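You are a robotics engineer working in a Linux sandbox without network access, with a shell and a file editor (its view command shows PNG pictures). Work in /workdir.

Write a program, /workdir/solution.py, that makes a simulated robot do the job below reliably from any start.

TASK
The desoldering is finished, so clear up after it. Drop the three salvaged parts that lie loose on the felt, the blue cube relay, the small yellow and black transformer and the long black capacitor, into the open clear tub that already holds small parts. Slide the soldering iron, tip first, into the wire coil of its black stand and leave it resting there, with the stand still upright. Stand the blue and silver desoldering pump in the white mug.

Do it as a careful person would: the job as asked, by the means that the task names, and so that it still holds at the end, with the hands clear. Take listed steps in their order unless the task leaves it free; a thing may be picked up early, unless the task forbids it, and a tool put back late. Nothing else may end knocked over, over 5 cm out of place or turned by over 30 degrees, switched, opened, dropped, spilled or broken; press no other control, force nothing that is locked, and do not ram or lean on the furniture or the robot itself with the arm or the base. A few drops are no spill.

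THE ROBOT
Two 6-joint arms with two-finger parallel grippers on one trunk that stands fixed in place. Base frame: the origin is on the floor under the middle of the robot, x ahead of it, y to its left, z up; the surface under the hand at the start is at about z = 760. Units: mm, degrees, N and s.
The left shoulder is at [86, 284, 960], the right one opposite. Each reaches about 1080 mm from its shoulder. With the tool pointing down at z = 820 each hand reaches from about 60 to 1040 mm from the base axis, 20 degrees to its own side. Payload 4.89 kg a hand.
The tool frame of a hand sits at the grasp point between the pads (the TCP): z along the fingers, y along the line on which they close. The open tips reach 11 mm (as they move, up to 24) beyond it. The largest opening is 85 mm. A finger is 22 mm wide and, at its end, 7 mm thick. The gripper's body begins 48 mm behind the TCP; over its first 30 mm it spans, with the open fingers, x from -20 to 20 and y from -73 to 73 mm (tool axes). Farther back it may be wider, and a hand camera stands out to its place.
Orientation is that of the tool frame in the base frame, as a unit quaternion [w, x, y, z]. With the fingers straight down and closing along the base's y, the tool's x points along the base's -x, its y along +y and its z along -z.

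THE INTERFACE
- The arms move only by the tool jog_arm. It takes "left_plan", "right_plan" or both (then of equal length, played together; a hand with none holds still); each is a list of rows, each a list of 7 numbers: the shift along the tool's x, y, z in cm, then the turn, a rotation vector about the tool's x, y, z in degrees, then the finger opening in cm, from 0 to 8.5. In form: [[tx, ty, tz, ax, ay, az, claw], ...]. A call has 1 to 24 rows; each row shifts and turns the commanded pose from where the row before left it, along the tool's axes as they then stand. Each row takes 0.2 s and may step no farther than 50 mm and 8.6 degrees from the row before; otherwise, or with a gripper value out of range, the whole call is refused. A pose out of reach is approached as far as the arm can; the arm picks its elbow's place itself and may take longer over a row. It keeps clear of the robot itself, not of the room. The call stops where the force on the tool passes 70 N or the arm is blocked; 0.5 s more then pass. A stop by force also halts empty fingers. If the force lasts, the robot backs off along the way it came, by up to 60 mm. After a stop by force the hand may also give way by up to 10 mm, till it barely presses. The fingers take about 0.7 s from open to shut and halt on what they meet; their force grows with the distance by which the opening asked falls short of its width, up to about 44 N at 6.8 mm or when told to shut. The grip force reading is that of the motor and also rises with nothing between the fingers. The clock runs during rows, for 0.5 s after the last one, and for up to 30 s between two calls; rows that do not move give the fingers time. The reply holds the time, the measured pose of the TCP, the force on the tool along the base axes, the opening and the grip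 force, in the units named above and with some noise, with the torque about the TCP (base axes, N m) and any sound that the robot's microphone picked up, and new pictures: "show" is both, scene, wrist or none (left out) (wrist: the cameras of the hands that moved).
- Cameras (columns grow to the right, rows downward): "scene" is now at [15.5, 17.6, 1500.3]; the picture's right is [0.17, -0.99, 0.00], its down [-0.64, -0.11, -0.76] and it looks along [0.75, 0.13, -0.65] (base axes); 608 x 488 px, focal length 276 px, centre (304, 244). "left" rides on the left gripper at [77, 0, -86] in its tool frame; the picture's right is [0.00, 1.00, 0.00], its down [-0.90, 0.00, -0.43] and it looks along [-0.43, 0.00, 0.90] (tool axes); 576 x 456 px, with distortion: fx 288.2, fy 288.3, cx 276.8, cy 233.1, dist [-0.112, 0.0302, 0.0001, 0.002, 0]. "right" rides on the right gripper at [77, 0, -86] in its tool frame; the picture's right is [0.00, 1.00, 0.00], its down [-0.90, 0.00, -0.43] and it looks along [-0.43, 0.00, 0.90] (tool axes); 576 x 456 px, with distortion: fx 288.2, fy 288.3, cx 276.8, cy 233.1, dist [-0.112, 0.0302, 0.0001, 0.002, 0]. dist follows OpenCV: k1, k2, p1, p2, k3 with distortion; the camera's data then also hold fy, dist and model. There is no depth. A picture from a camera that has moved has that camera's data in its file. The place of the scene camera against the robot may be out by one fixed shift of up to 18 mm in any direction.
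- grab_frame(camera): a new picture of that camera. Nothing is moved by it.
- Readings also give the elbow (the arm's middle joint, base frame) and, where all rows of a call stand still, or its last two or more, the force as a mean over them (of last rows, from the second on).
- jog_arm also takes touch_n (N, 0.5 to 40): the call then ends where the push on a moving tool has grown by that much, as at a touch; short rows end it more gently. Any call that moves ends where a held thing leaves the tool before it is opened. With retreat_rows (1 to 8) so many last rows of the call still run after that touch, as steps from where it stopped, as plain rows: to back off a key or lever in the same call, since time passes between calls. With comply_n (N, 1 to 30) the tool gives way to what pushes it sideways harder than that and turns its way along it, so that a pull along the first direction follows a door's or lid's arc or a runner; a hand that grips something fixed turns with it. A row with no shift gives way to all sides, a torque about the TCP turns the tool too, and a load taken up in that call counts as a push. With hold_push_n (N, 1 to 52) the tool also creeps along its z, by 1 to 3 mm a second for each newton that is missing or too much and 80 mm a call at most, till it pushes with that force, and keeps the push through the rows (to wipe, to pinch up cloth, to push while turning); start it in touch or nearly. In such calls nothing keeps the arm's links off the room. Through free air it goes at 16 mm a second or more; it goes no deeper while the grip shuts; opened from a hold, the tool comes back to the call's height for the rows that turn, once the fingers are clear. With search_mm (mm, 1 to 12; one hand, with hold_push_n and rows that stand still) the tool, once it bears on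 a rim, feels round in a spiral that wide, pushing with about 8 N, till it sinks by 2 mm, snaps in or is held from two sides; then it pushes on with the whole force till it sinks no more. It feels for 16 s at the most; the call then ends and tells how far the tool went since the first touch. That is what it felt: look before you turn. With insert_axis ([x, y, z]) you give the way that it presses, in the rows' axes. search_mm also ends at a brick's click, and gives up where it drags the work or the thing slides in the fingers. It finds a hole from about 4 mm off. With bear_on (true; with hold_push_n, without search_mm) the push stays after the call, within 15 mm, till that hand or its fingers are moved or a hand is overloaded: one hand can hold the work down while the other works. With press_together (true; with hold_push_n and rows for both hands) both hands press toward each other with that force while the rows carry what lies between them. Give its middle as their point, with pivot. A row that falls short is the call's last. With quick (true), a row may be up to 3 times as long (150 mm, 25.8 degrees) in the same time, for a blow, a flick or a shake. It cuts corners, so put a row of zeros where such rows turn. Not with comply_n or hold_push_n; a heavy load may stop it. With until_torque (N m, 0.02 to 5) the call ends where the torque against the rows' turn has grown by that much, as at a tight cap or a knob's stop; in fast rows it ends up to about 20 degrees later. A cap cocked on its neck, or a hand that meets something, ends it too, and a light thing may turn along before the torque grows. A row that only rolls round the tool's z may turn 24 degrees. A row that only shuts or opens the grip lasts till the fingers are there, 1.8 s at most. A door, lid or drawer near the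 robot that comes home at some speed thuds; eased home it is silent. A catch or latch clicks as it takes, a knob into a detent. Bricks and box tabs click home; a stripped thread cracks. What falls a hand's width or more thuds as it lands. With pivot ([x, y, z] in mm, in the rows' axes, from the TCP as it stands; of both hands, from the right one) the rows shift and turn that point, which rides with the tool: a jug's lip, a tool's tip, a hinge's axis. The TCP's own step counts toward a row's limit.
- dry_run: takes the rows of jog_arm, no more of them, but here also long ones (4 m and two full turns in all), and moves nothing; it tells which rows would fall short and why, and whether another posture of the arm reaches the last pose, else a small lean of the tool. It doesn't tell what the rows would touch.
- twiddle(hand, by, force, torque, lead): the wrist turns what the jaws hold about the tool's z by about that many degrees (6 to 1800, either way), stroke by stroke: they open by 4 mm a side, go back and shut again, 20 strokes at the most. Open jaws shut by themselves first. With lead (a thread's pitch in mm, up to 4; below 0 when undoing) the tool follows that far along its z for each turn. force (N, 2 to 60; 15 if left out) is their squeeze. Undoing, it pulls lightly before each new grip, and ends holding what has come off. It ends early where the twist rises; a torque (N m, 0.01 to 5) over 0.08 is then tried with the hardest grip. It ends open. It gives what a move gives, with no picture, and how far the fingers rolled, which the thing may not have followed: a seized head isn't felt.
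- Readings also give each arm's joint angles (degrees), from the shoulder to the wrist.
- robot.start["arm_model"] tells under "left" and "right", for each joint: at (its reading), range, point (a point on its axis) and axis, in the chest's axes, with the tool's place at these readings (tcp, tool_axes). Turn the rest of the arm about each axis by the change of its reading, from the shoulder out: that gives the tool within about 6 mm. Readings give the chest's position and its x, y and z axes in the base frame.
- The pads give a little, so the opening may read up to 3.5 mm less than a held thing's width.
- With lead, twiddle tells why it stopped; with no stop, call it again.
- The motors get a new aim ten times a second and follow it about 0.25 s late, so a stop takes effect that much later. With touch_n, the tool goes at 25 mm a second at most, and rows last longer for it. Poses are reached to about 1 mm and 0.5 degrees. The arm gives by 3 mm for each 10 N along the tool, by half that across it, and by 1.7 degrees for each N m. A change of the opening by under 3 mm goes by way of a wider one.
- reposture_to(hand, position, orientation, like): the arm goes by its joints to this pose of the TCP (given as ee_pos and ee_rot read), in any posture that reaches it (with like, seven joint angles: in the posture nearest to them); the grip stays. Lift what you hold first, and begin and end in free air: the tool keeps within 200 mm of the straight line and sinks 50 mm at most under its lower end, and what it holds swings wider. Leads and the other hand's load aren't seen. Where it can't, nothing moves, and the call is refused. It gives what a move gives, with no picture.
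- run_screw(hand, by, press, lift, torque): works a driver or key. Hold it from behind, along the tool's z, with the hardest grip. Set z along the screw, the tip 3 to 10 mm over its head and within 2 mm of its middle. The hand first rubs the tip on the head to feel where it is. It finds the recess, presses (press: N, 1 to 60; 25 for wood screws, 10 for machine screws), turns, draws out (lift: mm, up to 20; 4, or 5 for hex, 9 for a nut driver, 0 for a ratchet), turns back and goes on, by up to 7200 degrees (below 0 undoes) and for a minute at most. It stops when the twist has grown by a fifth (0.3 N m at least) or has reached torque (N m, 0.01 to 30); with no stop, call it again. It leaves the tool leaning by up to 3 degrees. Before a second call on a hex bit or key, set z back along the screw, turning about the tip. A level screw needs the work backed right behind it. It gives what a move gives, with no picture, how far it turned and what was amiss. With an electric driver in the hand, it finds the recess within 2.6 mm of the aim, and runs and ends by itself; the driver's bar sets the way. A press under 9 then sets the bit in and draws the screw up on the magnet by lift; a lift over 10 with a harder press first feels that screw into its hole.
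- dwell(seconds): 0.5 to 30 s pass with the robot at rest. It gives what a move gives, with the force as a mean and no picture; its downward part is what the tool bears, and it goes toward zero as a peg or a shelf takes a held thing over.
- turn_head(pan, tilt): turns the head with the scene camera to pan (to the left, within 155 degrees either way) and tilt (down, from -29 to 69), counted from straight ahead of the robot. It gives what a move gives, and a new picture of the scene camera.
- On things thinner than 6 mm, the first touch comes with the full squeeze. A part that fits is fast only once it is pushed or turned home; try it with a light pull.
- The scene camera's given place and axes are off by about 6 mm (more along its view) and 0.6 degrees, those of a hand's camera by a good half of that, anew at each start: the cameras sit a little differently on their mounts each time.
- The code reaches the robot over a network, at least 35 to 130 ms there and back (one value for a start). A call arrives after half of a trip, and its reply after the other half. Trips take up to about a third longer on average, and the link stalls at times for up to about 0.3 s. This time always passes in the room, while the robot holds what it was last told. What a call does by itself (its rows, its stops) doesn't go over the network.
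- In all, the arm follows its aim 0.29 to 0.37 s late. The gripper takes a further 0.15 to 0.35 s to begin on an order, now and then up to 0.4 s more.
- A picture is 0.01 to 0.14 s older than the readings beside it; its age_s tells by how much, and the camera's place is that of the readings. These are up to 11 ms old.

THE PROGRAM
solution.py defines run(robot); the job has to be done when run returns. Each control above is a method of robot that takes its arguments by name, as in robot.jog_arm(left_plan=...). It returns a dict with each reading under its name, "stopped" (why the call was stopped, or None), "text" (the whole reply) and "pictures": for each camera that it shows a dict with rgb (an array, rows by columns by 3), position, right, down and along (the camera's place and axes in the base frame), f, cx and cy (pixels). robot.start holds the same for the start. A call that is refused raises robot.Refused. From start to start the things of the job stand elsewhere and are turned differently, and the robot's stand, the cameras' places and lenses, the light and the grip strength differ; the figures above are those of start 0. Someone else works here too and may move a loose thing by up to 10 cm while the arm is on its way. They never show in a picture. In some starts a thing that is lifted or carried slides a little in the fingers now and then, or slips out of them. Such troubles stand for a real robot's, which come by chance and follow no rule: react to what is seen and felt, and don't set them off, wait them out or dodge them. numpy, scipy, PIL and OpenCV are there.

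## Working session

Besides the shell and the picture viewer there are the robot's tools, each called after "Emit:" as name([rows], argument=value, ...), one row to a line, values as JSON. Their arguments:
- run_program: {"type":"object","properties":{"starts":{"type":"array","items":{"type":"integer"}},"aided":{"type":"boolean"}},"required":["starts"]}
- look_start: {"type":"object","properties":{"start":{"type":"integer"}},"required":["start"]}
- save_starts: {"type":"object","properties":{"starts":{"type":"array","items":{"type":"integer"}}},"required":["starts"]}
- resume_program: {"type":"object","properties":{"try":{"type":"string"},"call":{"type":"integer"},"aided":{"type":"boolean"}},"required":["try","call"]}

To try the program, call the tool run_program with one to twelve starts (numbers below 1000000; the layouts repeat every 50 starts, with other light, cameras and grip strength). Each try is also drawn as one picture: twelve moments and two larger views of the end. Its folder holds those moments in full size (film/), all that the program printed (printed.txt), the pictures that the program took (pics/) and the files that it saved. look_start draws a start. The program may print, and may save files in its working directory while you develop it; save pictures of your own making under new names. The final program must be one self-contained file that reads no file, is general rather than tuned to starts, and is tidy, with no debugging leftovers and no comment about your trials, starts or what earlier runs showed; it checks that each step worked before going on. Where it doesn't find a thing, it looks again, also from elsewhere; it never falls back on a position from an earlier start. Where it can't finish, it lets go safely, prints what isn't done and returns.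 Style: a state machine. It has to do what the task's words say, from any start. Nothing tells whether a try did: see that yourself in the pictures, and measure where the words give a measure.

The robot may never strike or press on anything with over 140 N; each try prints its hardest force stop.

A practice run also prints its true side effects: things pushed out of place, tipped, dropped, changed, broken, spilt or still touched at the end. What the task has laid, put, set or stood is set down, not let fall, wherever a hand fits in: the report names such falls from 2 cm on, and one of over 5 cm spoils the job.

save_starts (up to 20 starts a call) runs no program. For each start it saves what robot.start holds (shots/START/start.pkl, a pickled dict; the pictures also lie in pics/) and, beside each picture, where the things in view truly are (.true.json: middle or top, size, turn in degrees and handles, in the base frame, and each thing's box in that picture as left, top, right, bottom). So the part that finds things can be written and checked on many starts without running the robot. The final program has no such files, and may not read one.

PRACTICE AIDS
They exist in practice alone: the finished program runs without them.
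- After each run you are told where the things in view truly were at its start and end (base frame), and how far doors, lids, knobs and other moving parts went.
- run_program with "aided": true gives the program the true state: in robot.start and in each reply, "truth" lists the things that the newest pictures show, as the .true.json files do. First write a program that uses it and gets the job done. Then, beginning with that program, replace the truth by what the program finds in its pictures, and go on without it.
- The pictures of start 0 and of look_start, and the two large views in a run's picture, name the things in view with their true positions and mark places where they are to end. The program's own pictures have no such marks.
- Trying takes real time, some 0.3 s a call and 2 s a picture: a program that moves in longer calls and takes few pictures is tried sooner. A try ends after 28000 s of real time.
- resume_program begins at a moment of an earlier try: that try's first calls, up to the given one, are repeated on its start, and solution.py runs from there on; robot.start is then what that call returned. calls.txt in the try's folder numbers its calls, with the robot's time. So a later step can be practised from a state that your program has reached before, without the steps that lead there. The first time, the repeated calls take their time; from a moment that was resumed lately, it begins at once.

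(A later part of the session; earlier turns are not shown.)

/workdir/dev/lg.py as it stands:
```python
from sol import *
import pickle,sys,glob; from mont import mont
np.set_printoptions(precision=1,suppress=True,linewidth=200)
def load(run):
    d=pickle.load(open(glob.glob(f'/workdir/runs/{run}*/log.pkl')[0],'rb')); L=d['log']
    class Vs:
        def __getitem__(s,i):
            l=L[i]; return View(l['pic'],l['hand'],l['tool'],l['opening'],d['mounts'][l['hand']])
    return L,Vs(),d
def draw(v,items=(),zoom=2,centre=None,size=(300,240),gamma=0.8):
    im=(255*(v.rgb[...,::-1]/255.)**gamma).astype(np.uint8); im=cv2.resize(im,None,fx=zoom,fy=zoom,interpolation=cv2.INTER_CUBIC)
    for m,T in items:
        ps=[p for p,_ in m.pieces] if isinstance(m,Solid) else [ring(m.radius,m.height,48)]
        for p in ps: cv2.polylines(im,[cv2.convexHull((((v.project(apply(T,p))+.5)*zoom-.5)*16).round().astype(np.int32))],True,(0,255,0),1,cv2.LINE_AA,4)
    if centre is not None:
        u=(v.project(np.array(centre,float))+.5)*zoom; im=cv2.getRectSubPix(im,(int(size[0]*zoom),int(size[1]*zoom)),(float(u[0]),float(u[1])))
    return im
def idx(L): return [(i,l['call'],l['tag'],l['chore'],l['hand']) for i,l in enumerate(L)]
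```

```bash
cd /workdir; cat src/h_job.py; cat dev/trace.py
```

```text
# ---------------------------------------------------------------- the state machine

class Job:
    """Each state is a method that does one step, checks it and returns the next state.

    begin -> choose -> overlook -> approach -> grasp -> carry -> align -> lower -> release -> verify
    -> choose ... -> inspect -> finish. A step that fails leads to recover, and on to relocate or set_down.
    """
    HOVER, TRIES = 85.0, 7
    TIGHTEST = -5.0  # The room's model has more than this to spare; it is used up only as a last resort.

    def __init__(self, robot):
        self.robot, self.body = robot, Body(robot)
        self.bench = Bench(self.body)
        self.chores = [PartChore(RELAY, 16.0, (0, 90, 180, 270), (0, -8, 8, -16, 16)),
                       PartChore(TRANSFORMER, 15.0, (0, 90, 180, 270), (0, -8, 8)),
                       PartChore(CAPACITOR, 12.5, (0, 180), (0, -8, 8)), IronChore(), PumpChore()]
        self.done, self.setbacks, self.inspected = set(), {chore: 0 for chore in self.chores}, False
        self.chore, self.hand, self.watchers, self.failed_grips = self.chores[0], 'left', [], []
        self.grip = self.hold = self.seat = self.way_out = None

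    def run(self):
        state = self.begin
        while state:
            try:
                state = state()
            except (Trouble, self.robot.Refused) as trouble:
                print(f'{state.__name__}: {trouble}')
                state = None if state == self.finish else self.recover

    # -- planning

    def best_seat(self, hand, hold):
        """The best (cost, tool pose, way out) at the target for a thing held like this, or None."""
        chore, place = self.chore, self.bench.places[self.chore.target]
        seats = chore.seats(place, hold)
        poses = [chore.passage(T, out, place) for _, T, out in seats]
        for cost, k in self.body.rank(hand, [seat[0] for seat in seats], poses, self.TIGHTEST, opening=chore.width + chore.loosen,
                                      load=NOTHING, ignore=chore.thing, parked=True):
            return cost, *seats[k][1:]
        return None

    def best_grip(self):
        """The best (hand, tool pose) for taking the thing, with its target in mind."""
        chore = self.chore
        place = self.bench.places[chore.thing]
        costs, grips = zip(*chore.grips(place))
        costs = costs + 80 * self.bench.clutter(grips, chore.width, chore.opening)
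        for failed in self.failed_grips:
            costs += [15 * (sum(gap(G, failed)) < 20) for G in grips]
        poses = [[G @ shift(z=-self.HOVER), G, shift(z=chore.lift) @ G] for G in grips]
        options = []
        for hand in HANDS:
            across = max(-SIDE[hand] * place[1, 3] - 150, 0) / 20
            for cost, k in self.body.rank(hand, costs + across, poses, self.TIGHTEST, 20 if isinstance(chore, RodChore) else 1,
                                          opening=chore.opening, pads=False, ignore=chore.thing, parked=True):
                seat = self.best_seat(hand, inverse(grips[k]) @ place)
                if seat:
                    options.append((cost + seat[0], hand, k, shift(*chore.stops[0] * seat[2]) @ seat[1]))
        options.sort(key=lambda option: option[0])
        for detours, (_, hand, k, goal) in itertools.product((0, 300), options):
            if self.body.route(hand, goal, poses[k][2], detours, opening=chore.opening, ignore=chore.thing, parked=True,
                               load=moved(inverse(grips[k]) @ place, chore.thing.balls)):
                return hand, grips[k]
        raise Trouble(f'no room to take the {chore.thing.name}')

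    # -- what is in the hand

    def holding(self):
        return self.hold is not None and self.body.width(self.hand) > self.chore.narrowest

    def check_hold(self):
        if not self.holding():
            raise Trouble(f'the {self.chore.thing.name} is not in the hand')

    def set_hold(self, hold):
        self.hold = hold
        for carried, balls in ((self.body.load, self.chore.thing.balls), (self.body.cord_ends, self.chore.thing.cord_ends)):
            carried[self.hand] = NOTHING if hold is None else moved(hold, balls)

    def measure_hold(self, views):
        """Take from the pictures how a long tool lies in the fingers now; a thin grip is off its axis."""
        chore = self.chore
        views = [view.without(self.bench.places[chore.target], chore.target.solids) for view in views]
        off = (chore.width - self.body.width(self.hand)) / 2
        self.set_hold(chore.thing.in_fingers(views, self.body.tool(self.hand), self.hold, (-off, off) if off > 2 else [0]))

    def let_go(self):
        """Open the fingers just clear of the thing, and remember where it left them."""
        body, hand = self.body, self.hand
        if self.hold is not None:
            self.bench.places[self.chore.thing] = body.tool(hand) @ self.hold
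        self.set_hold(None)
        body.set_claw(hand, max(body.width(hand), self.chore.width) + self.chore.loosen)

    def lay_down(self):
        """Lower the thing until it bears on something, and leave it there."""
        body, hand = self.body, self.hand
        height = lowest(moved(body.tool(hand), body.load[hand])) - TABLE
        body.slide(hand, shift(z=-height - 4) @ body.tool(hand), 4, touch_n=3)
        self.let_go()
        body.slide(hand, body.tool(hand) @ shift(z=-60))

    def feel_in(self, sidestep):
        """Move gently to the seat, this far beside the line. Returns whether the thing got there."""
        body, chore, hand = self.body, self.chore, self.hand
        across = unit(np.cross(self.way_out, (1, 0, 0)))
        seat = shift(*sidestep[0] * across + sidestep[1] * np.cross(across, self.way_out)) @ self.seat
        body.slide(hand, shift(*14 * self.way_out) @ seat, 5, touch_n=3)
        met = body.slide(hand, shift(*-chore.beyond * self.way_out) @ seat, 1.5, touch_n=2.2)
        self.check_hold()
        return dot(body.tool(hand)[:3, 3] - seat[:3, 3], self.way_out) < chore.slack and (met or not chore.beyond)

    # -- checks by eye

    def watch(self):
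        """New views from the watching cameras, without the fingers that work."""
        body, hand = self.body, self.hand
        return [body.look(watcher).without(body.tool(hand), finger_solids(body.width(hand))) for watcher in self.watchers]

    def line_up(self, stop):
        """Look at the target and the thing, and correct until they are in line. False if that takes a new plan."""
        body, chore, hand = self.body, self.chore, self.hand
        for _ in range(4):
            views = self.watch()
            self.check_hold()
            if isinstance(chore, RodChore):
                self.measure_hold(views)
            views = [view.without(body.tool(hand) @ self.hold, chore.thing.solids) for view in views]
            in_view = chore.target.showing(views, self.bench.places[chore.target])
            if in_view and not self.bench.update(chore.target, views):
                return False
            _, self.seat, self.way_out = min(chore.seats(self.bench.places[chore.target], self.hold),
                                             key=lambda seat: sum(gap(seat[1], self.seat)))
            goal = shift(*stop * self.way_out) @ self.seat
            distance, angle = gap(body.tool(hand), goal)
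            if distance > 25 or angle > 15:
                return False
            body.settle(hand, goal)
            if distance < 5 and angle < 3 or chore.target is TUB:
                return True
        return False

    def resting(self, views):
        """Whether the views show the target upright, and the thing in it or else gone from the felt."""
        chore, thing = self.chore, self.chore.thing
        if not self.bench.update(chore.target, views):
            return False
        place = self.bench.places[chore.target]
        if chore.target is TUB:
            return not self.bench.search(thing, views, around(place[:3, 3], 200), strictness=1.5)
        expected = max(chore.rests(place), key=lambda T: thing.quality(views, T, alone=False))
        T = thing.fit_free(views, expected)
        if thing.quality(views, T, alone=False) < 0.45 or gap(T, expected)[0] > 25:
            return False
        self.bench.note(thing, T)
        return True

    def confirmed(self):
        """Whether the thing is seen to rest in its target, from one side or another."""
        return any(self.resting(views) for views in self.bench.glances(self.chore.target, [self.hand, OTHER[self.hand]]))

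    # -- states

    def begin(self):
        for hand in HANDS:
            T = self.body.tool(hand)
            self.body.slide(hand, shift(z=max(HIGH - T[2, 3], 1)) @ T, 36)
        self.bench.survey((STAND, TUB, MUG, IRON, PUMP) + PARTS)
        return self.choose

    def choose(self):
        left = [c for c in self.chores if c not in self.done and self.setbacks[c] < self.TRIES]
        if not left:
            return self.finish if self.inspected else self.inspect
        self.chore = left[0]
        return self.overlook if {self.chore.thing, self.chore.target} <= self.bench.sure else self.relocate

    def overlook(self):
        """Look down on the thing's place, to see that nothing has been put in the hand's way."""
        self.hand, _ = self.best_grip()
        self.bench.review(next(self.bench.glances(self.chore.thing, [self.hand]), []))
        return self.approach

    def approach(self):
        """Hover over the thing, and follow it until the view from there agrees with the plan."""
        body, chore = self.body, self.chore
        for looks in range(6):
            hand, self.grip = self.best_grip()
            hover = self.grip @ shift(z=-self.HOVER)
            distance, angle = gap(body.tool(hand), hover)
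            if looks and hand == self.hand and distance < 25 and angle < 25:
                body.slide(hand, hover)
                return self.grasp
            self.hand = hand
            body.park(OTHER[hand])
            body.set_claw(hand, chore.opening)
            body.travel(hand, hover)
            views = [self.bench.look(hand)]
            self.bench.review(views)
            if not self.bench.update(chore.thing, views):
                raise Trouble(f'the {chore.thing.name} is no longer there')
        raise Trouble(f'the {chore.thing.name} does not stay in one place')

    def grasp(self):
        """Close in by eye. What the fingertips meet in the last millimetres lies flat, and they close above it."""
        body, chore, hand = self.body, self.chore, self.hand
        place = self.bench.places[chore.thing]
        hold = inverse(self.grip) @ place
        for height, options in ((32, {}), (0, dict(step=5, touch_n=4))):
            goal = place @ inverse(hold) @ shift(z=-height)
            met = body.slide(hand, goal, **options)
            if met and gap(body.tool(hand), goal)[0] > 6:
                raise Trouble(f'the fingers met something on the way to the {chore.thing.name}')
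            quality, seen = chore.thing.track([body.look(hand)], place)
            if quality >= chore.thing.least and gap(seen, place)[0] < 6:
                place = seen
            elif height:
                raise Trouble(f'the {chore.thing.name} has moved')
        body.settle(hand, shift(z=chore.step_over if met else 0) @ place @ inverse(hold))
        body.set_claw(hand, 0)
        if not chore.narrowest < body.width(hand) < chore.width + 8:
            raise Trouble(f'the fingers did not close on the {chore.thing.name}')
        self.set_hold(inverse(body.tool(hand)) @ place)
        self.bench.take(chore.thing)
        if body.slide(hand, shift(z=chore.lift) @ body.tool(hand)):
            raise Trouble(f'the {chore.thing.name} did not come up')
        self.check_hold()
        return self.carry

    def carry(self):
        """Bring the thing before its target."""
        self.body.park(OTHER[self.hand])
        seat = self.best_seat(self.hand, self.hold)
        if not seat:
            raise Trouble(f'no room at the {self.chore.target.name}')
        _, self.seat, self.way_out = seat
        self.body.travel(self.hand, shift(*self.chore.stops[0] * self.way_out) @ self.seat, 24)
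        self.check_hold()
        return self.align

    def align(self):
        """Have the free hand watch a long tool from the side, and line the thing up before its target."""
        body, chore, hand = self.body, self.chore, self.hand
        self.watchers = [hand]
        if isinstance(chore, RodChore):
            across = unit(np.cross(self.seat[:3, 2] if chore.target is MUG else self.way_out, UP))
            point = (body.tool(hand) @ self.hold)[:3, 3] - 20 * self.way_out
            body.reserved[hand] = chore.passage(self.seat, self.way_out, self.bench.places[chore.target])
            sides, all_round = np.array([across, -across]) - 0.7 * UP, ring(1, -0.8, 12)
            if any(body.gaze(OTHER[hand], point, sights, distance)
                   for sights, distance in ((sides, 170), (sides, 240), (all_round, 300), (all_round, 390))):
                self.watchers.append(OTHER[hand])
            body.reserved[hand] = []
        if not self.line_up(chore.stops[0]):
            raise Trouble(f'the {chore.thing.name} is not in line with the {chore.target.name}')
        return self.lower

    def lower(self):
        """Go in, looking again on the way where the fit is close, and the last bit by feel."""
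        body, chore, hand = self.body, self.chore, self.hand
        start = body.tool(hand)[:3, 3]
        in_line = all(not body.slide(hand, shift(*stop * self.way_out) @ self.seat, 5, touch_n=3) and self.line_up(stop)
                      for stop in chore.stops[1:])
        if in_line and any(self.feel_in(sidestep) for sidestep in chore.sidesteps):
            return self.release
        self.check_hold()
        T = body.tool(hand)
        body.slide(hand, shift(*dot(start - T[:3, 3], self.way_out) * self.way_out) @ T)
        raise Trouble(f'the {chore.thing.name} did not come to bear in the {chore.target.name}')

    def release(self):
        body, chore, hand = self.body, self.chore, self.hand
        body.settle(hand, chore.eased(body.tool(hand), self.bench.places[chore.target]), 4)
        self.let_go()
        if isinstance(chore, RodChore):
            body.room.put(chore.thing, self.bench.places[chore.thing])
        if body.slide(hand, chore.retreat(body.tool(hand), self.way_out)):
            raise Trouble(f'the hand did not come clear of the {chore.thing.name}')
        return self.verify

    def verify(self):
        if not self.resting(self.watch()) and not self.confirmed():
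            raise Trouble(f'the {self.chore.thing.name} is not seen in the {self.chore.target.name}')
        self.done.add(self.chore)
        return self.choose

    def recover(self):
        """Count the setback. Go on with what is in the hand, or free the hand and doubt the thing's place."""
        body, chore, hand = self.body, self.chore, self.hand
        self.setbacks[chore] += 1
        body.reserved[hand] = []
        self.failed_grips += [self.grip] if self.grip is not None else []
        if self.setbacks[chore] > self.TRIES + 2:
            return self.finish
        if self.holding():
            self.bench.sure.discard(chore.target)
            afresh = self.setbacks[chore] % 4 == 0 or self.setbacks[chore] >= self.TRIES
            return self.set_down if afresh else self.relocate
        self.let_go()
        if body.judge(hand, [body.tool(hand)])[0] < 40:
            body.slide(hand, body.tool(hand) @ shift(z=-60))
        self.bench.sure.discard(chore.thing)
        return self.choose

    def relocate(self):
        """Look again for whichever of the thing and its target is in doubt."""
        chore, bench, hands = self.chore, self.bench, [self.hand, OTHER[self.hand]]
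        bench.locate(chore.target, hands[::-1] if self.holding() else hands)
        if self.holding():
            return self.carry
        if chore.thing in bench.places and chore.over_target(bench.places) and self.confirmed():
            self.done.add(chore)
            return self.choose
        bench.locate(chore.thing, hands)
        return self.overlook

    def set_down(self):
        """Put the thing back where it was taken, or below the hand if there is no way there."""
        above = shift(z=50) @ self.bench.places[self.chore.thing] @ inverse(self.hold)
        if self.body.route(self.hand, above):
            self.body.travel(self.hand, above, 24)
        self.lay_down()
        return self.choose

    def inspect(self):
        """A last look at the long tools, which later work may have disturbed."""
        self.inspected = True
        for self.chore in [c for c in self.chores if c in self.done and isinstance(c, RodChore)]:
            if not self.confirmed():
                self.done.remove(self.chore)
                self.bench.sure.discard(self.chore.thing)
        return self.choose

    def finish(self):
        for chore in self.chores:
            if chore not in self.done:
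                print('Not done:', chore.text)
        if self.holding():
            self.lay_down()
        for hand in HANDS:
            self.body.park(hand)
        return None


def run(robot):
    Job(robot).run()
# ---- dev tracing
import pickle, time, sys, functools
sys.path.insert(0,'/workdir/dev')
np.set_printoptions(precision=1,suppress=True,linewidth=200)
_LOG=[]; _JOG=[]; _F=open('trace.txt','w'); _T={}; _t0=time.time(); _J={}
def _p(*a): print(f'[{time.time()-_t0:4.0f}|{_J["job"].body.state["time_s"]:5.1f}|c{_J.get("n",0)}]',*a,file=_F,flush=True)
_NAMES={'relay':'blue relay','transformer':'small yellow transformer','capacitor':'long black capacitor','iron':'soldering iron','pump':'blue desoldering pump','stand':'soldering iron stand','tub':'clear parts tub','mug':'mug'}
def _err(m,T):
    t=_T.get(_NAMES[m.name])
    if t is None or T is None or 'centre' not in t: return ''
    c=np.array(t['centre']); y=t['yaw']
    if m is MUG: c=c-19*heading(y)
    if m is STAND: c=c-13.5*heading(y+90)
    if m is CAPACITOR: y+=90
    mid={'iron':(120.5,0,0),'pump':(104,0,0)}.get(m.name,(0,0,0)); sym=getattr(m,'symmetry',1e-6)
    return 'err',np.r_[(apply(T,mid)-c)[:3 if m.name in('iron','pump') else 2],(yaw_of(T)-y+sym/2)%sym-sym/2],'tilt',t.get('tilt')
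class _R:
    def __init__(s,r): s.r=r; s.start=r.start; s.Refused=r.Refused
    def __getattr__(s,n):
        def call(**k):
            _J['n']=_J.get('n',0)+1
            o=getattr(s.r,n)(**k)
            for t in o.get('truth') or []: _T[t['name']]=t
            if n=='grab_frame':
                b=_J['job'].body; h=k['camera']
                _LOG.append(dict(tag=_J.get('state'),hand=h,pic=o['pictures'][h],tool=b.tool(h),opening=b.width(h),truth=o.get('truth'),mount=b.mounts[h],call=_J['n'],hold=_J['job'].hold,chore=_J['job'].chore and _J['job'].chore.thing.name,holder=_J['job'].hand))
            if n=='jog_arm':
                h='left' if 'left_plan' in k else 'right'; f=np.array(o[h+'_contact_force'])
                _JOG.append(dict(call=_J['n'],hand=h,rows=k[h+'_plan'],pos=o[h+'_ee_pos'],q=o[h+'_joint angles'],f=f,w=o[h+'_width'],stopped=o['stopped'],text=o['text']))
                snd=[l[-70:] for l in o['text'].split('\n') if 'sound' in l.lower() or 'heard' in l.lower() or 'out of reach' in l]
                if o['stopped'] or np.abs(f).max()>3.5 or snd or 'touch_n' in k: _p('  jog',h,np.array(o[h+'_ee_pos']),'F',f,'w',o[h+'_width'],(o['stopped'] or '')[:110],*snd)
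            return o
        return call
def _wrap(cls,name,fmt):
    f=getattr(cls,name)
    @functools.wraps(f)
    def g(s,*a,**k):
        o=f(s,*a,**k); t=fmt(s,o,*a,**k)
        if t: _p('  '+name,*t)
        return o
    setattr(cls,name,g)
for _c in (Solid,Vessel):
    _wrap(_c,'find',lambda s,o,*a,**k:(s.name,f'{o[0]:.2f}',None if o[1] is None else np.r_[o[1][:2,3],yaw_of(o[1])],*_err(s,o[1])))
_wrap(Solid,'track',lambda s,o,*a,**k:(s.name,f'{o[0]:.2f}',*_err(s,o[1])))
_note=Bench.note
def _n2(s,m,T):
    if m in s.places and m in (TUB,MUG,STAND) and gap(s.places[m],T)[0]>6: _p('  MOVED',m.name,T[:2,3]-s.places[m][:2,3],*_err(m,T))
    return _note(s,m,T)
Bench.note=_n2
_wrap(Job,'carry',lambda s,o:('seat',s.seat[:3,3],'z',s.seat[:3,2]*10))
_wrap(Body,'set_claw',lambda s,o,h,w:(h,round(w),'->',s.width(h)) if w==0 else None)
_wrap(Body,'gaze',lambda s,o,h,p,*a,**k:(h,o,o and (s.tool(h)@s.mounts[h])[:3,3]-p))
_wrap(Job,'best_grip',lambda s,o:(o[0],o[1][:3,3],'yaw',round(yaw_of(o[1])),'pitch',round(np.degrees(np.arcsin(o[1][2,0]))),'roll',round(np.degrees(np.arcsin(o[1][2,1])))))
_wrap(Job,'measure_hold',lambda s,o,*a:('tip',s.hold[:3,3],'axis',np.degrees(np.arcsin(s.hold[2:3,0])),*_err(s.chore.thing,s.body.tool(s.hand)@s.hold)))
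_wrap(Job,'feel_in',lambda s,o,*a:(bool(o),round(dot(s.body.tool(s.hand)[:3,3]-s.seat[:3,3],s.way_out),1)))
_wrap(Job,'resting',lambda s,o,*a:(o,))
_wrap(Tool,'fit_free',lambda s,o,V,T,*a:(s.name,f'{s.quality(V,o,False):.2f}','moved',np.array(gap(o,T)),'elev',round(np.degrees(np.arcsin(o[2,0]))),*_err(s,o)))
_lower=Job.lower
def _l(s):
    if s.chore.thing is IRON:
        o=s.robot.dwell(seconds=10); _p('  cord F(side,back,up)',np.round(100*np.array(o[s.hand+'_mean force'])@s.bench.places[STAND][:3,:3]))
    return _lower(s)
_l.__name__='lower'; Job.lower=_l
def _state(name):
    f=getattr(Job,name)
    @functools.wraps(f)
    def g(s):
        _J['state']=name; _p(name.upper(),s.chore.thing.name if s.chore else '')
        try: return f(s)
        except Exception as e: _p('!!',repr(e)); raise
    setattr(Job,name,g)
for _n in 'begin overlook approach grasp carry align lower release verify recover relocate set_down inspect finish'.split():
    if hasattr(Job,_n): _state(_n)
class _Stop(Exception): pass
def run(robot):
    job=_J['job']=Job(_R(robot))
    try:
        globals()['job']=job; exec(open('/workdir/dev/hook.py').read(),globals()); job.run()
    except _Stop: pass
    finally:
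        _p('END'); pickle.dump(dict(log=_LOG,jog=_JOG,mounts=job.body.mounts,height=getattr(job.body.room,'height',None)),open('log.pkl','wb'))
```

```bash
cd /workdir; cat src/c_view.py src/d_things.py
```

```text
# ---------------------------------------------------------------- pictures

FELT = np.array([150.0, 69.0, 67.0], np.float32)


def ramp(x, low, high):
    """0 at `low`, 1 at `high`, straight between them."""
    return np.clip((x - low) / (high - low), 0, 1).astype(np.float32)


def given_place(picture):
    u, _, v = np.linalg.svd(np.column_stack([picture['right'], picture['down'], picture['along']]))
    return pose(picture['position'], u @ v)


class View:
    """A picture of a hand camera, with its lens, its place and what colour each pixel has."""

    def __init__(self, picture, hand, tool, opening, mount):
        self.rgb, self.hand, self.tool = picture['rgb'], hand, tool
        self.focal = np.array([picture['f'], picture.get('fy', picture['f'])])
        self.centre = np.array([picture['cx'], picture['cy']])
        self.lens = np.array(picture.get('dist', np.zeros(5)), float)
        self.correct(mount)
        self.seen = self.outside(tool, finger_solids(opening))
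        self.seen[int(0.89 * len(self.seen)):] = 0
        self.classify()

    def correct(self, mount):
        """Take the camera to sit at this pose in the tool's frame."""
        self.place = self.tool @ mount
        self.eye = self.place[:3, 3]

    def distort(self, x, y):
        k1, k2, p1, p2, k3 = self.lens
        r = x * x + y * y
        gain = 1 + r * (k1 + r * (k2 + r * k3))
        return x * gain + 2 * p1 * x * y + p2 * (r + 2 * x * x), y * gain + p1 * (r + 2 * y * y) + 2 * p2 * x * y

    def project(self, points):
        q = (points - self.eye) @ self.place[:3, :3]
        depth = np.maximum(q[..., 2], 1e-3)
        x, y = self.distort(np.clip(q[..., 0] / depth, -2, 2), np.clip(q[..., 1] / depth, -2, 2))
        return np.stack([x, y], -1) * self.focal + self.centre

    def on_plane(self, pixels, z):
        """Where these pixels' rays meet the height z."""
        goal = (np.asarray(pixels, float) - self.centre) / self.focal
        x, y = goal[..., 0], goal[..., 1]
        for _ in range(8):
            a, b = self.distort(x, y)
            x, y = x + goal[..., 0] - a, y + goal[..., 1] - b
        ray = np.stack([x, y, np.ones_like(x)], -1) @ self.place[:3, :3].T
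        return self.eye + ray * ((z - self.eye[2]) / ray[..., 2])[..., None]

    def sample(self, image, points):
        """The image's values where a grid of points shows in it; 0 outside."""
        return cv2.remap(image, self.project(points).astype(np.float32), None, cv2.INTER_LINEAR)

    def outside(self, T, solids):
        """1 for the pixels that these convex solids at T leave free."""
        mask = np.ones(self.rgb.shape[:2], np.float32)
        for points in solids:
            cv2.fillConvexPoly(mask, cv2.convexHull(self.project(apply(T, points)).round().astype(np.int32)), 0)
        return cv2.erode(mask, np.ones((7, 7), np.uint8))

    def without(self, T, solids):
        """The same view, with what these solids cover left out."""
        view = copy.copy(self)
        view.seen = self.seen * self.outside(T, solids)
        return view

    def classify(self):
        """Grade each pixel for each colour, with the felt as the reference for light and cast."""
        rgb = cv2.GaussianBlur(self.rgb.astype(np.float32), (0, 0), 0.6) + 1
        red = (rgb[..., 0] > 1.7 * rgb[..., 1:].max(-1)) & (rgb[..., 0] > 50)
        if red.sum() > 2000:
            rgb *= FELT / np.median(rgb[red], 0)
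        r, g, b = np.moveaxis(rgb, -1, 0)
        redness = (r - (g + b) / 2) / (r + (g + b) / 2 + 6)
        amber = (g - b) / (g + 20)
        blue = ramp((b - np.maximum(r, g)) / (b + 20), 0.1, 0.3)
        yellow = ramp(amber, 0.12, 0.3) * ramp(g / r, 0.55, 0.7) * ramp(g / r, 1.2, 1.05)
        green = ramp((g - r) / (g + 20), 0.1, 0.22)
        plain = (1 - ramp(redness, 0.1, 0.24)) * (1 - blue) * (1 - yellow) * (1 - green)
        felt = ramp(redness, 0.08, 0.18) * ramp(amber, 0.3, 0.15) * ramp(amber, -0.3, -0.15)
        self.colours = dict(felt=felt, blue=blue, yellow=yellow, grey=plain, white=plain * ramp(g, 85, 125),
                            black=plain * ramp(g, 115, 85), coal=plain * ramp(g, 150, 120),
                            amber=np.maximum(yellow, plain * ramp(g, 115, 85)), any=1 - felt,
                            ink=np.maximum(plain, ramp(rgb.max(-1), 58, 42)), dull=np.maximum(felt, 0.85 * plain))
        self.light = np.log(b + 10)
        bare = ((felt > 0.5) & (r - np.maximum(g, b) > 16)).astype(np.uint8)
        bare = cv2.morphologyEx(bare, cv2.MORPH_CLOSE, np.ones((2, 2), np.uint8))
        _, parts, stats, _ = cv2.connectedComponentsWithStats(cv2.erode(bare, np.ones((3, 3), np.uint8)))
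        self.bare = ((parts > 0) & (stats[parts, cv2.CC_STAT_AREA] > 400)) * self.seen


def felt_matches(views, step=1.25, half=16, reach=12):
    """Rows (view, pixel, other view, pixel) of spots of felt that show in two views."""
    grid = floor_grid(380, 1020, -520, 520, TABLE, step)
    layers = []
    for view in views:
        shade = view.sample(np.log(view.rgb[..., :2].sum(-1, dtype=np.float32) + 20), grid)
        mask = (view.sample(cv2.morphologyEx(view.bare, cv2.MORPH_CLOSE, np.ones((7, 7))), grid) > 0.99)
        mask = mask.astype(np.float32)
        fine, coarse = (cv2.GaussianBlur(shade * mask, (0, 0), s) / (cv2.GaussianBlur(mask, (0, 0), s) + 1e-4)
                        for s in (1.2, 5.0))
        layers.append(((fine - coarse) * mask, cv2.blur(mask, (2 * half + 1,) * 2) > 0.98))
    wide, rows = half + reach, []
    lattice = np.zeros(grid.shape[:2], bool)
    lattice[wide:-wide:20, wide:-wide:20] = True
    for (i, (a, a_whole)), (j, (b, b_whole)) in itertools.combinations(enumerate(layers), 2):
        spots = np.argwhere(lattice & a_whole & b_whole)
        for r, c in spots[::len(spots) // 90 + 1]:
            match = cv2.matchTemplate(b[r - wide:r + wide + 1, c - wide:c + wide + 1],
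                                      a[r - half:r + half + 1, c - half:c + half + 1], cv2.TM_CCOEFF_NORMED)
            _, best, _, (x, y) = cv2.minMaxLoc(match)
            if best > 0.55 and 0 < min(x, y) and max(x, y) < 2 * reach:
                vertex = [(p - n) / (2 * (p - 2 * m + n) - 1e-9) for p, m, n in
                          (match[y - 1:y + 2, x], match[y, x - 1:x + 2])]
                offset = step * np.array([y - reach + vertex[0], x - reach + vertex[1], 0])
                rows.append((i, *views[i].project(grid[r, c]), j, *views[j].project(grid[r, c] + offset)))
    return np.array(rows).reshape(-1, 6)


def calibrate(views, mounts):
    """Better mounts for the cameras: those with which all views agree on the felt's pattern."""
    rows = felt_matches(views)
    spread = np.array([3, 3, 4, 0.4, 0.4, 0.4] * 2 + [0.5])

    def corrected(x):
        return {hand: mounts[hand] @ shift(*c[:3]) @ turn(*c[3:]) for hand, c in zip(HANDS, (x[:6], x[6:12]))}

    def misfit(x):
        ends, trial = np.zeros((2, len(rows), 3)), corrected(x)
        for k, view in enumerate(views):
            view.correct(trial[view.hand])
            for side in (0, 1):
                mine = rows[:, 3 * side] == k
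                ends[side, mine] = view.on_plane(rows[mine, 3 * side + 1:3 * side + 3], TABLE + x[12])
        error = (ends[0] - ends[1])[:, :2]
        return np.r_[(error / (1 + dot(error, error) / 4)[:, None] ** 0.4).ravel(), x / spread]

    x = least_squares(misfit, np.zeros(13), x_scale=spread, max_nfev=15).x
    misfit(x)
    return corrected(x)

# ---------------------------------------------------------------- finding things

def climb(score, steps, rounds=5):
    """The offsets from zero that maximise a score, by ever finer trial steps along each axis."""
    x = np.zeros(len(steps))
    best = score(x)
    for fineness in 0.5 ** np.arange(rounds):
        for _ in range(10):
            start = x
            for move in np.diag(steps) * fineness:
                for trial in (x + move, x - move):
                    if (value := score(trial)) > best:
                        x, best = trial, value
                        break
            if x is start:
                break
            if (value := score(2 * x - start)) > best:
                x, best = 2 * x - start, value
    return x


def from_above(views, images, grid):
    """One map of the bench from these views' images, and where it is known."""
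    total, weight = 0, 1e-9
    for view, image in zip(views, images):
        pixels = view.project(grid).astype(np.float32)
        sharpness = (300.0 / np.linalg.norm(grid - view.eye, axis=-1)) ** 2
        share = cv2.remap(view.seen, pixels, None, cv2.INTER_LINEAR) * sharpness
        total = total + np.atleast_3d(cv2.remap(image, pixels, None, cv2.INTER_LINEAR)) * share[..., None]
        weight = weight + share
    return (total / weight[..., None]).astype(np.float32), weight > 0.01


def around(point, reach):
    return point[0] - reach, point[0] + reach, point[1] - reach, point[1] + reach


def rod(*profile):
    """Pieces of a round thing along x, from rows (from, to, radius there, radius here, colour)."""
    return [(np.vstack([ring(r0, a, 16), ring(r1, b, 16)])[:, [2, 0, 1]], colour) for a, b, r0, r1, colour in profile]


class Shape:
    """What is known of a thing's looks, and of the room it takes."""
    cord_ends = NOTHING

    def showing(self, views, T, count=3):
        """The views that show a thing at T best."""
        def worth(view):
            points = apply(T, self.corners)
            share = view.sample(view.seen, points[None]).mean()
            return share ** 3 / np.linalg.norm(points.mean(0) - view.eye) if share > self.enough else 0
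        return sorted((v for v in views if worth(v)), key=worth, reverse=True)[:count]


class Solid(Shape):
    """A thing's shape as convex pieces of known colour, to be laid over the pictures."""
    enough = 0.35

    def __init__(self, name, pieces, balls, rest, level, anchor, symmetry=360, plan=None, least=0.3, ground='felt'):
        self.name, self.pieces, self.least, self.ground = name, pieces, least, ground
        self.balls = self.footing = np.array(balls, float)
        self.rest, self.level, self.anchor, self.symmetry = rest, level, anchor, symmetry
        self.solids = [points for points, _ in pieces]
        self.corners = np.vstack(self.solids)
        self.middle = (self.corners.min(0) + self.corners.max(0)) / 2
        self.length = np.ptp(self.corners, axis=0).max()
        self.probes = self.footprint(pieces[:plan])

    def footprint(self, pieces):
        """For each colour, points that have it when the thing lies on the felt and is seen from above."""
        labels = np.zeros((600, 600), np.uint8)
        names = [self.ground] + sorted({colour for _, colour in pieces})
        for points, colour in pieces:
            cv2.fillConvexPoly(labels, cv2.convexHull((points[:, :2] + 300).round().astype(np.int32)),
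                               names.index(colour))
        away = ndimage.distance_transform_edt(labels == 0)
        areas = [(away > 5) & (away < 9)] + [labels == k for k in range(1, len(names))]
        spots = [np.argwhere(area)[:, ::-1] - 300.0 for area in areas]
        spots[0] = spots[0][np.argsort(np.arctan2(*spots[0].T))]
        return {name: s[np.linspace(0, len(s) - 1, 48).astype(int)] for name, s in zip(names, spots)}

    def loneliness(self, sectors):
        """How free the thing lies, from the felt's share around it; small things must lie free all round."""
        return sectors.mean(-1) * (0.25 + 0.75 * sectors.min(-1) if self.length < 50 else 1)

    def candidates(self, views, area):
        """The likeliest poses on the felt inside an area (x0, x1, y0, y1), best first."""
        step, names = 2.0, list(self.probes)
        pad = self.length + 12
        grid = floor_grid(area[0] - pad, area[1] + pad, area[2] - pad, area[3] + pad, TABLE + self.level, step)
        maps, known = from_above(views, [np.dstack([v.colours[n] for n in names]) for v in views], grid)
        maps[~known] = 0.45
        colour, point = self.anchor
        stride, edge = (1 if self.length < 50 else 2), int(pad / step)
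        seeds = np.zeros(known.shape, bool)
        seeds[edge:-edge:stride, edge:-edge:stride] = True
        seeds = np.argwhere(seeds & known & (maps[..., names.index(colour)] > 0.3))
        found = []
        for yaw in np.arange(0, self.symmetry, min(15.0, 900 / self.length)):
            spin, score = turn(z=yaw)[:2, :2], 1.0
            for k, name in enumerate(names):
                offsets = np.round((self.probes[name] - point) @ spin.T / step).astype(int)
                grades = maps[seeds[:, :1] + offsets[:, 0], seeds[:, 1:] + offsets[:, 1], k]
                score = score * (0.05 + (grades.mean(1) if k else self.loneliness(grades.reshape(-1, 16, 3).mean(2))))
            found += [(score[i], yaw, *grid[tuple(seeds[i])][:2]) for i in np.argsort(-score)[:150]]
        chosen = []
        for score, yaw, x, y in sorted(found, reverse=True):
            T = shift(x, y, TABLE + self.rest) @ turn(z=yaw) @ shift(-point[0], -point[1])
            if len(chosen) == 4 or score < 0.4 * max(found)[0]:
                break
            if all(self.apart(T, other) for other in chosen):
                chosen.append(T)
        return chosen

    def apart(self, A, B):
        distance = np.linalg.norm(apply(A, self.middle) - apply(B, self.middle))
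        return distance > max(20, self.length / 3) or (self.symmetry == 360 and gap(A, B)[1] > 45)

    def overlay(self, view, T):
        """A function that paints the pieces at a pose near T, and the colour grades under that canvas."""
        pixels = view.project(apply(T, self.corners))
        size = np.array(view.seen.shape[::-1])
        low = np.clip(pixels.min(0) - 30, 0, size - 2).astype(int)
        high = np.clip(pixels.max(0) + 30, low + 2, size).astype(int)
        zoom = int(np.clip(np.sqrt(150000 / np.prod(high - low)), 1, 4))

        def cut(image):
            return cv2.resize(image[low[1]:high[1], low[0]:high[0]], None, fx=zoom, fy=zoom)

        names = sorted({colour for _, colour in self.pieces})
        splits = np.cumsum([len(p) for p in self.solids])[:-1]
        centres = np.array([p.mean(0) for p in self.solids])
        seen = cut(view.seen)

        def paint(T):
            canvas = np.zeros(seen.shape, np.uint8)
            corners = ((view.project(apply(T, self.corners)) - low + 0.5) * zoom - 0.5) * 16
            corners = np.split(corners.round().astype(np.int32), splits)
            for k in np.argsort(-np.linalg.norm(apply(T, centres) - view.eye, axis=1)):
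                cv2.fillConvexPoly(canvas, cv2.convexHull(corners[k]), 1 + names.index(self.pieces[k][1]), shift=4)
            return canvas

        return paint, seen, [cut(view.colours[n]) for n in [self.ground] + names], zoom

    def fit(self, views, T, place=None, steps=None, stiffness=0.0):
        """The pose near T that covers the thing best; `place` turns offsets into poses."""
        if place is None:
            def place(x):
                return shift(x[0], x[1]) @ T @ shift(*self.middle) @ turn(z=x[2]) @ shift(*-self.middle)
            steps = (2, 2, 300 / self.length)
        layers = []
        for view in views:
            paint, seen, grades, zoom = self.overlay(view, T)
            layers.append((paint, [(2 * grade - 1) * seen / zoom ** 2 for grade in grades[1:]]))

        def score(x):
            total, U = -np.sum(stiffness * x * x), place(x)
            for paint, gains in layers:
                canvas = paint(U)
                for k, gain in enumerate(gains):
                    mask = cv2.compare(canvas, k + 1, cv2.CMP_EQ)
                    total += cv2.mean(gain, mask)[0] * cv2.countNonZero(mask)
            return total

        return place(climb(score, steps))

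    def quality(self, views, T, alone=True):
        """From 0 to 1: how well the worst of the colours agrees, and whether felt lies around."""
        hits, areas, around = 0, 0, []
        for view in views:
            paint, seen, grades, zoom = self.overlay(view, T)
            canvas = paint(T)
            masks = [canvas == k for k in range(1, len(grades))]
            hits = hits + np.array([(grade * seen)[mask].sum() for grade, mask in zip(grades[1:], masks)]) / zoom ** 2
            areas = areas + np.array([seen[mask].sum() for mask in masks]) / zoom ** 2
            away = cv2.distanceTransform((canvas == 0).astype(np.uint8), cv2.DIST_L2, 3) / zoom
            halo = (away > 2) & (away < 6)
            if halo.any():
                spots = np.argwhere(halo)
                sector = (np.arctan2(*(spots - spots.mean(0)).T) * 8 / np.pi % 16).astype(int) % 16
                felt, known = (np.bincount(sector, w[halo], 16) for w in (grades[0] * seen, seen))
                around.append(self.loneliness((felt + 1) / (known + 1)))
        return float(np.min(hits / (areas + 5)) * (np.mean(around or 0) if alone else 1))

    def find(self, views, area, allowed=lambda T: True):
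        """The best (quality, pose) in the area."""
        results = [(0.0, None)]
        for T in filter(allowed, self.candidates(views, area)):
            best = self.showing(views, T)
            if best:
                T = self.fit(best, T)
                results.append((self.quality(best, T), T))
        return max(results, key=lambda r: r[0])

    def track(self, views, T):
        """The best (quality, pose) close to T."""
        views = self.showing(views, T)
        if not views:
            return 0.0, None
        T = self.fit(views, T)
        return self.quality(views, T, alone=self.length > 50), T


class Tool(Solid):
    """A long round thing, which is also to be found while it is off the felt."""

    def __init__(self, name, profile, balls, rest, level, anchor):
        super().__init__(name, rod(*profile), balls, rest, level, anchor)
        self.outline = np.array([(s, np.interp(s, (a, b), (r0, r1))) for a, b, r0, r1, _ in profile
                                 for s in np.arange(a + 1, b - 1, 2.5) if r0 > 3]).T
        self.bands = np.array([(a[1], a[3], b[2]) for a, b in zip(profile, profile[1:]) if a[4] != b[4]])

    def fit_free(self, views, T):
        """The pose near T whose colours agree best, shifted and turned in any way."""
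        def place(x):
            return T @ shift(*self.middle) @ shift(*x[:3]) @ turn(0, *x[3:]) @ shift(*-self.middle)
        return self.fit(views, T, place, (2, 1, 1, 1.5, 1), stiffness=1.0)

    def sharpness(self, view, poses, reach):
        """For each pose, how much the picture changes within `reach` of the outline and the colour bands."""
        shade = np.log(cv2.GaussianBlur(view.rgb.astype(np.float32), (0, 0), 0.7) + 20)
        origin, axis = poses[:, None, :3, 3], poses[:, None, :3, 0]
        side = unit(np.cross(axis, origin - view.eye))
        facing = np.cross(axis, side)

        def change(*rows):
            points = [origin + s[:, None] * axis + (r * np.sin(a))[:, None] * side + (r * np.cos(a))[:, None] * facing
                      for s, r, a in rows]
            step = np.linalg.norm(view.sample(shade, points[0]) - view.sample(shade, points[1]), axis=-1)
            return np.tanh(2 * step) * view.sample(view.seen, points[0])

        s, r = self.outline
        edges = [change((s, r - reach, a), (s, r + reach, a)) for a in (np.pi / 2, -np.pi / 2)]
        s, before, after = np.repeat(self.bands, 9, axis=0).T
        a = np.tile(np.linspace(-0.9, 0.9, 9), len(self.bands))
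        return np.sqrt(edges[0] * edges[1]).sum(1) + change((s - 2, before, a), (s + 2, after, a)).sum(1)

    def in_fingers(self, views, tool, hold, offsets):
        """The hold that agrees best with the edges. Between flat pads the thing can only slide and swivel."""
        pads = shift(z=15)
        swivel = np.degrees(np.arctan2(-hold[2, 0], hold[0, 0]))
        hold = shift(hold[0, 3], 0, hold[2, 3]) @ turn(y=swivel) @ turn(x=0 if hold[1, 1] > 0 else 180)
        x = np.zeros(4)
        for ys, counts, fineness in ((offsets, (6, 6, 14), 1.0), ([0], (3, 3, 3), 0.3)):
            xs, zs, angles = (np.arange(-n, n + 1) * step * fineness for n, step in zip(counts, (2, 2, 1.2)))
            trials = x + box(xs, ys, zs, angles)
            holds = np.tile(pads, (len(trials), 1, 1))
            holds[:, :3, :3] = Rotation.from_rotvec(trials[:, 3:] * (0, 1, 0), degrees=True).as_matrix()
            holds[:, :3, 3] += trials[:, :3]
            holds = holds @ inverse(pads) @ hold
            score = sum(self.sharpness(view, tool @ holds, 0.6 + 0.7 * fineness) for view in views)
            best = np.argmax(score - 0.7 * np.linalg.norm(trials[:, [0, 2, 3]], axis=1))
            x = trials[best]
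        return holds[best]


class Vessel(Shape):
    """An open round vessel, known by its light rim and by the colour inside it."""
    enough = 0.55

    def __init__(self, name, radius, height, lip, inside, least, balls):
        self.name, self.radius, self.height = name, radius, height
        self.lip, self.inside, self.least = lip, inside, least
        self.balls, self.middle = np.array(balls, float), np.array([0, 0, height / 2])
        self.corners, self.footing = ring(radius, height), np.array([[0, 0, 0, radius - 2]])
        self.solids = [np.vstack([ring(radius + lip), ring(radius + lip, height)])]

    def find(self, views, area, allowed=lambda T: True):
        """The best (quality, pose) in the area."""
        step = 1.0 if area[1] - area[0] < 300 else 2.0
        edge = int(self.radius / step) + 8
        pad = edge * step
        grid = floor_grid(area[0] - pad, area[1] + pad, area[2] - pad, area[3] + pad, TABLE + self.height, step)
        angles = np.linspace(0, 2 * np.pi, 48, endpoint=False)
        total, count = 0, 0
        for view in views:
            pixels = view.project(grid).astype(np.float32)
            light, seen, inside = (cv2.remap(image, pixels, None, cv2.INTER_LINEAR)
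                                   for image in (view.light, view.seen, view.colours[self.inside]))
            for angle in angles:
                def at(image, radius):
                    r, c = (edge + int(round(radius * f(angle) / step)) for f in (np.cos, np.sin))
                    return image[r:len(image) - 2 * edge + r, c:image.shape[1] - 2 * edge + c]
                sides = np.maximum(at(light, self.radius - self.lip) + 0.05 * (self.inside == 'felt'),
                                   at(light, self.radius + self.lip) + 0.1) - 0.1
                visible = at(seen, self.radius + self.lip) * at(seen, self.radius - self.lip)
                ridge = ramp(at(light, self.radius) - sides, 0.05, 0.4)
                total = total + visible * ridge * (0.3 + 0.7 * at(inside, self.radius - self.lip - 2))
                count = count + visible
        score = cv2.GaussianBlur(total / (count + 12), (0, 0), 0.7)
        r, c = np.unravel_index(np.argmax(score), score.shape)
        T = shift(*grid[r + edge, c + edge, :2], TABLE)
        return (float(score[r, c]), T) if allowed(T) and self.showing(views, T) else (0.0, None)

    def track(self, views, T):
        """The best (quality, pose) close to T."""
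        return self.find(views, around(T[:3, 3], 12))


def wall(radii, heights, size, count):
    """Balls that stand for the wall of a round vessel."""
    return np.vstack([np.column_stack([ring(r, z, count), np.full(count, size)]) for r, z in zip(radii, heights)])


RELAY = Solid('relay', [(box((-7.8, 7.8), (-7.6, 7.6), (0, 15)), 'blue')], [(0, 0, 7, 10)],
              rest=0, level=11, anchor=('blue', (0, 0)), symmetry=90, least=0.38, ground='dull')
TRANSFORMER = Solid('transformer', [(box((-8, 8), (-3.5, 3.5), (1, 14)), 'amber'),
                                    (box((-6, 6), (3.5, 6.5), (3, 12)), 'yellow'),
                                    (box((-6, 6), (-6.5, -3.5), (3, 12)), 'yellow')], [(0, 0, 7, 10)],
                    rest=0, level=10, anchor=('amber', (0, 0)), symmetry=180)
CAPACITOR = Solid('capacitor', rod((-16.5, 16.5, 6.3, 6.3, 'ink')), beads((-11, 0, 0), (11, 0, 0), 7, 3),
                  rest=6.3, level=7, anchor=('ink', (0, 0)), symmetry=180, least=0.52)
IRON = Tool('iron', [(0, 12, 0.7, 2, 'grey'), (12, 59, 3.8, 3.7, 'grey'), (59, 68, 7, 7, 'grey'),
                     (68, 86, 9, 10, 'black'), (86, 90, 11.3, 11.3, 'white'), (90, 104, 11, 9.2, 'black'),
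                     (104, 142.5, 9.2, 9.5, 'black'), (142.5, 185, 9.6, 9.6, 'white'),
                     (185, 206.5, 9.6, 7.7, 'white'), (206.5, 244, 6.3, 4, 'black')],
            np.vstack([beads((4, 0, 0), (56, 0, 0), 5, 6), beads((72, 0, 0), (236, 0, 0), 11, 12)]),
            rest=11.3, level=13, anchor=('white', (172, 0)))
IRON.cord_ends = np.array([[284.0, 0, 0, 3]])
PUMP = Tool('pump', [(0, 10, 1.7, 2.7, 'grey'), (10, 87, 9.8, 10, 'grey'), (87, 132, 10.5, 10.5, 'blue'),
                     (132, 156, 10.5, 10.5, 'any'), (156, 207, 10.5, 10.5, 'blue')],
            np.vstack([[(4, 0, 0, 4)], beads((20, 0, 0), (198, 0, 0), 11, 14)]),
            rest=10.5, level=12, anchor=('blue', (118, 0)))
# The coil's frame in the stand's: the origin in the mouth, x out of it along the coil.
COIL = shift(-12.5, 54.4, 107.5) @ turn(z=90) @ turn(y=-52)
STAND = Solid('stand', [(box((0, 67.5), (-39, 39), (0, 14)), 'coal'),
                        (np.vstack([box((-67.5, 4), (-39, 39), [0]), box([2], (-38.3, 38.3), [35]),
                                    box([-66.5], (-38.3, 38.3), [18])]), 'coal')]
              + [(apply(COIL, p), colour) for p, colour in rod((-16, 0, 15.5, 17.5, 'black'))],
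              [(x, y, 8, 26) for x in (-46, 0, 46) for y in (-18, 18)]
              + list(moved(COIL, beads((-75, 0, 0), (-8, 0, 0), np.linspace(10, 19, 5), 5))),
              rest=0, level=18, anchor=('coal', (0, 0)), plan=2, least=0.45)
TUB = Vessel('tub', 50.3, 56, 4.0, 'felt', 0.12,
             np.vstack([wall((50, 48, 46), (52, 36, 20), 4, 36), [(0, 0, -26, 40)]]))
MUG = Vessel('mug', 37.0, 95, 4.5, 'grey', 0.2,
             np.vstack([wall((36,) * 4, (90, 68, 46, 24), 6, 20), wall((62, 62), (66, 40), 16, 16)]))
PARTS = (RELAY, TRANSFORMER, CAPACITOR)
BENCH = (380, 1020, -480, 520)
```

```bash
cd /workdir; cat dev/ed.py dev/tr.sh dev/plan.py dev/mv.py
```

```text
def sub(p,*pairs):
    p=p if p[0]=='/' else '/workdir/src/'+p; s=open(p).read()
    for a,b in pairs:
        assert s.count(a)==1,(p,a,s.count(a)); s=s.replace(a,b)
    open(p,'w').write(s)
def cut(p,a,b,new):
    p=p if p[0]=='/' else '/workdir/src/'+p; s=open(p).read(); assert s.count(a)==1,(a,s.count(a)); i=s.index(a); j=s.index(b,i) if b else len(s)
    open(p,'w').write(s[:i]+new+s[j:])
#!/bin/bash
# tr.sh run from-pattern nlines
f=/workdir/runs/$1/trace.txt
n=$(grep -n -m1 -- "$2" $f | cut -d: -f1)
tail -n +$n $f | head -n $3 | sed -e 's/stopped in row \([0-9]*\) ([a-z]* hand): the force on the tool changed.*/TOUCH \1/' -e 's/^\[ *[0-9]*| *\([0-9]*\)\.[0-9]|\(c[0-9]*\)\]/\2/' -e 's/  */ /g' | cut -c1-140
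from sol import *
import pickle,sys,time; from tab import truth
np.set_printoptions(precision=0,suppress=True,linewidth=200)
N={'relay':'blue relay','transformer':'small yellow transformer','capacitor':'long black capacitor','iron':'soldering iron','pump':'blue desoldering pump','stand':'soldering iron stand','tub':'clear parts tub','mug':'mug'}
def true_pose(m,t):
    t=t[N[m.name]]; c=np.array(t['centre'],float); y=t['yaw']
    if m is MUG: c=c-19*heading(y)
    if m is STAND: c=c-13.5*heading(y+90)
    if m is CAPACITOR: y+=90
    c[2]=TABLE+getattr(m,'rest',0)
    return shift(*c)@turn(z=y)@shift(-{'iron':120.5,'pump':104}.get(m.name,0))
class Fake:
    class Refused(Exception): pass
    def __init__(s,n): s.start=pickle.load(open(f'/workdir/shots/{n}/start.pkl','rb'))
def put(b,h,T):
    q=b.arms[h].joints(T); x,y,z,w=Rotation.from_matrix(T[:3,:3]).as_quat()
    b.state=dict(b.state,**{h+'_ee_pos':T[:3,3],h+'_ee_rot':[w,x,y,z],h+'_joint angles':np.insert(q,2,0),h+'_width':b.claw[h],'stopped':None})
def make(n,edit=None):
    J=Job(Fake(n)); b=J.body; t=truth(n); R=b.room
    if edit: edit(t)
    R.cells=floor_grid(R.X0,R.X1,R.Y0,R.Y1,TABLE,8); R.height=np.zeros(R.cells.shape[:2])
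    st=t[N['stand']]; t0=truth(0); s0=t0[N['stand']]
    B=shift(*st['centre'][:2])@turn(z=st['yaw']-s0['yaw'])@shift(*-np.array(s0['centre'][:2]))
    P=apply(inverse(B),R.cells)
    for x0,x1,y0,y1,h in ((484,830,443,900,392),(830,900,500,900,392),(830,940,275,385,110),(840,940,505,595,80),(990,1110,-230,-70,90),(770,850,-900,-480,150),(735,795,-180,-120,50),(825,880,-290,-235,50),(752,808,-428,-372,45),(580,750,-800,-690,90)):
        R.height[(P[...,0]>x0)&(P[...,0]<x1)&(P[...,1]>y0)&(P[...,1]<y1)]=h
    m0=R.measure; R.measure=lambda *a:None
    for m in (STAND,TUB,MUG,IRON,PUMP)+PARTS:
        if N[m.name] in t: J.bench.note(m,true_pose(m,t))
    m0(R.things.values())
    J.bench.clutter=lambda g,*a:np.zeros(len(g))
    def follow(h,poses,step,**k): put(b,h,poses[-1]); b.rows=getattr(b,'rows',0)+len(poses)
    b.follow=follow; b.look=lambda h:None
    def claw(h,w): b.claw[h]=w; put(b,h,b.tool(h))
    b.set_claw=claw
    for h in HANDS: put(b,h,shift(380,400*SIDE[h],HIGH)@downward(180))
    return J
def test(n,edit=None,only=None):
    J=make(n,edit); b=J.body; out=[]
    for c in J.chores:
        if only and c.thing.name not in only: continue
        J.chore=c; txt=c.thing.name[:4]
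        try:
            if c.thing not in J.bench.places or c.target not in J.bench.places: out.append(txt+' -'); continue
            J.bench.review=lambda v:None; J.overlook(); h,G=J.best_grip(); J.hand=h; txt+=f' {h[0]} p{np.degrees(np.arcsin(G[2,0])):.0f}'+(f'r{np.degrees(np.arcsin(G[2,1])):.0f}' if abs(G[2,1])>.01 else '')
            b.park(OTHER[h]); b.set_claw(h,c.opening); b.travel(h,G@shift(z=-J.HOVER)); put(b,h,G); b.set_claw(h,c.width)
            J.set_hold(inverse(G)@J.bench.places[c.thing]); J.bench.take(c.thing); put(b,h,shift(z=c.lift)@G)
            txt+=f' c{J.best_seat(h,J.hold)[0]:.0f}'
            J.carry()
            if isinstance(c,RodChore):
                J.line_up=lambda s:True; J.align(); txt+=f' w{len(J.watchers)}'
                b.room.put(c.thing,c.eased(J.seat,J.bench.places[c.target])@J.hold)
            put(b,h,J.seat); b.set_claw(h,c.width+c.loosen); J.set_hold(None)
            put(b,h,c.retreat(J.seat,J.way_out))
        except Trouble as e:
            txt+=' !!'+str(e); J.hand and J.set_hold(None)
            for h in HANDS: put(b,h,shift(380,400*SIDE[h],HIGH)@downward(180))
        out.append(txt)
    try:
        for h in HANDS: b.park(h)
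    except Trouble as e: out.append('!!park')
    return ' | '.join(out)
if __name__=='__main__':
    from multiprocessing import Pool
    S=[int(a) for a in sys.argv[1:]] or range(30)
    with Pool(2) as p:
        for n,r in zip(S,p.imap(test,S)): print(n,r)
from lg import *
# mv.py run... : when did things move (from truth in aided logs)
for run in sys.argv[1:]:
    L,V,d=load(run); last={}; print(run)
    for l in L:
        for t in l['truth'] or []:
            n=t['name']
            if 'centre' not in t or 'moves' in t or any(w in n for w in('capacitor','relay','chip','slug','transformer','resistor','cord','lid','fuse','diode','transistor','choke','battery')) or n in('soldering iron','blue desoldering pump'): continue
            c=np.array(t['centre'])
            if n in last and np.linalg.norm(c-last[n][0])>3.5: print('  ',n,last[n][0],'->',c,'calls',last[n][1],l['call'],l['tag'],l['chore'])
            last[n]=(c,l['call'])
```

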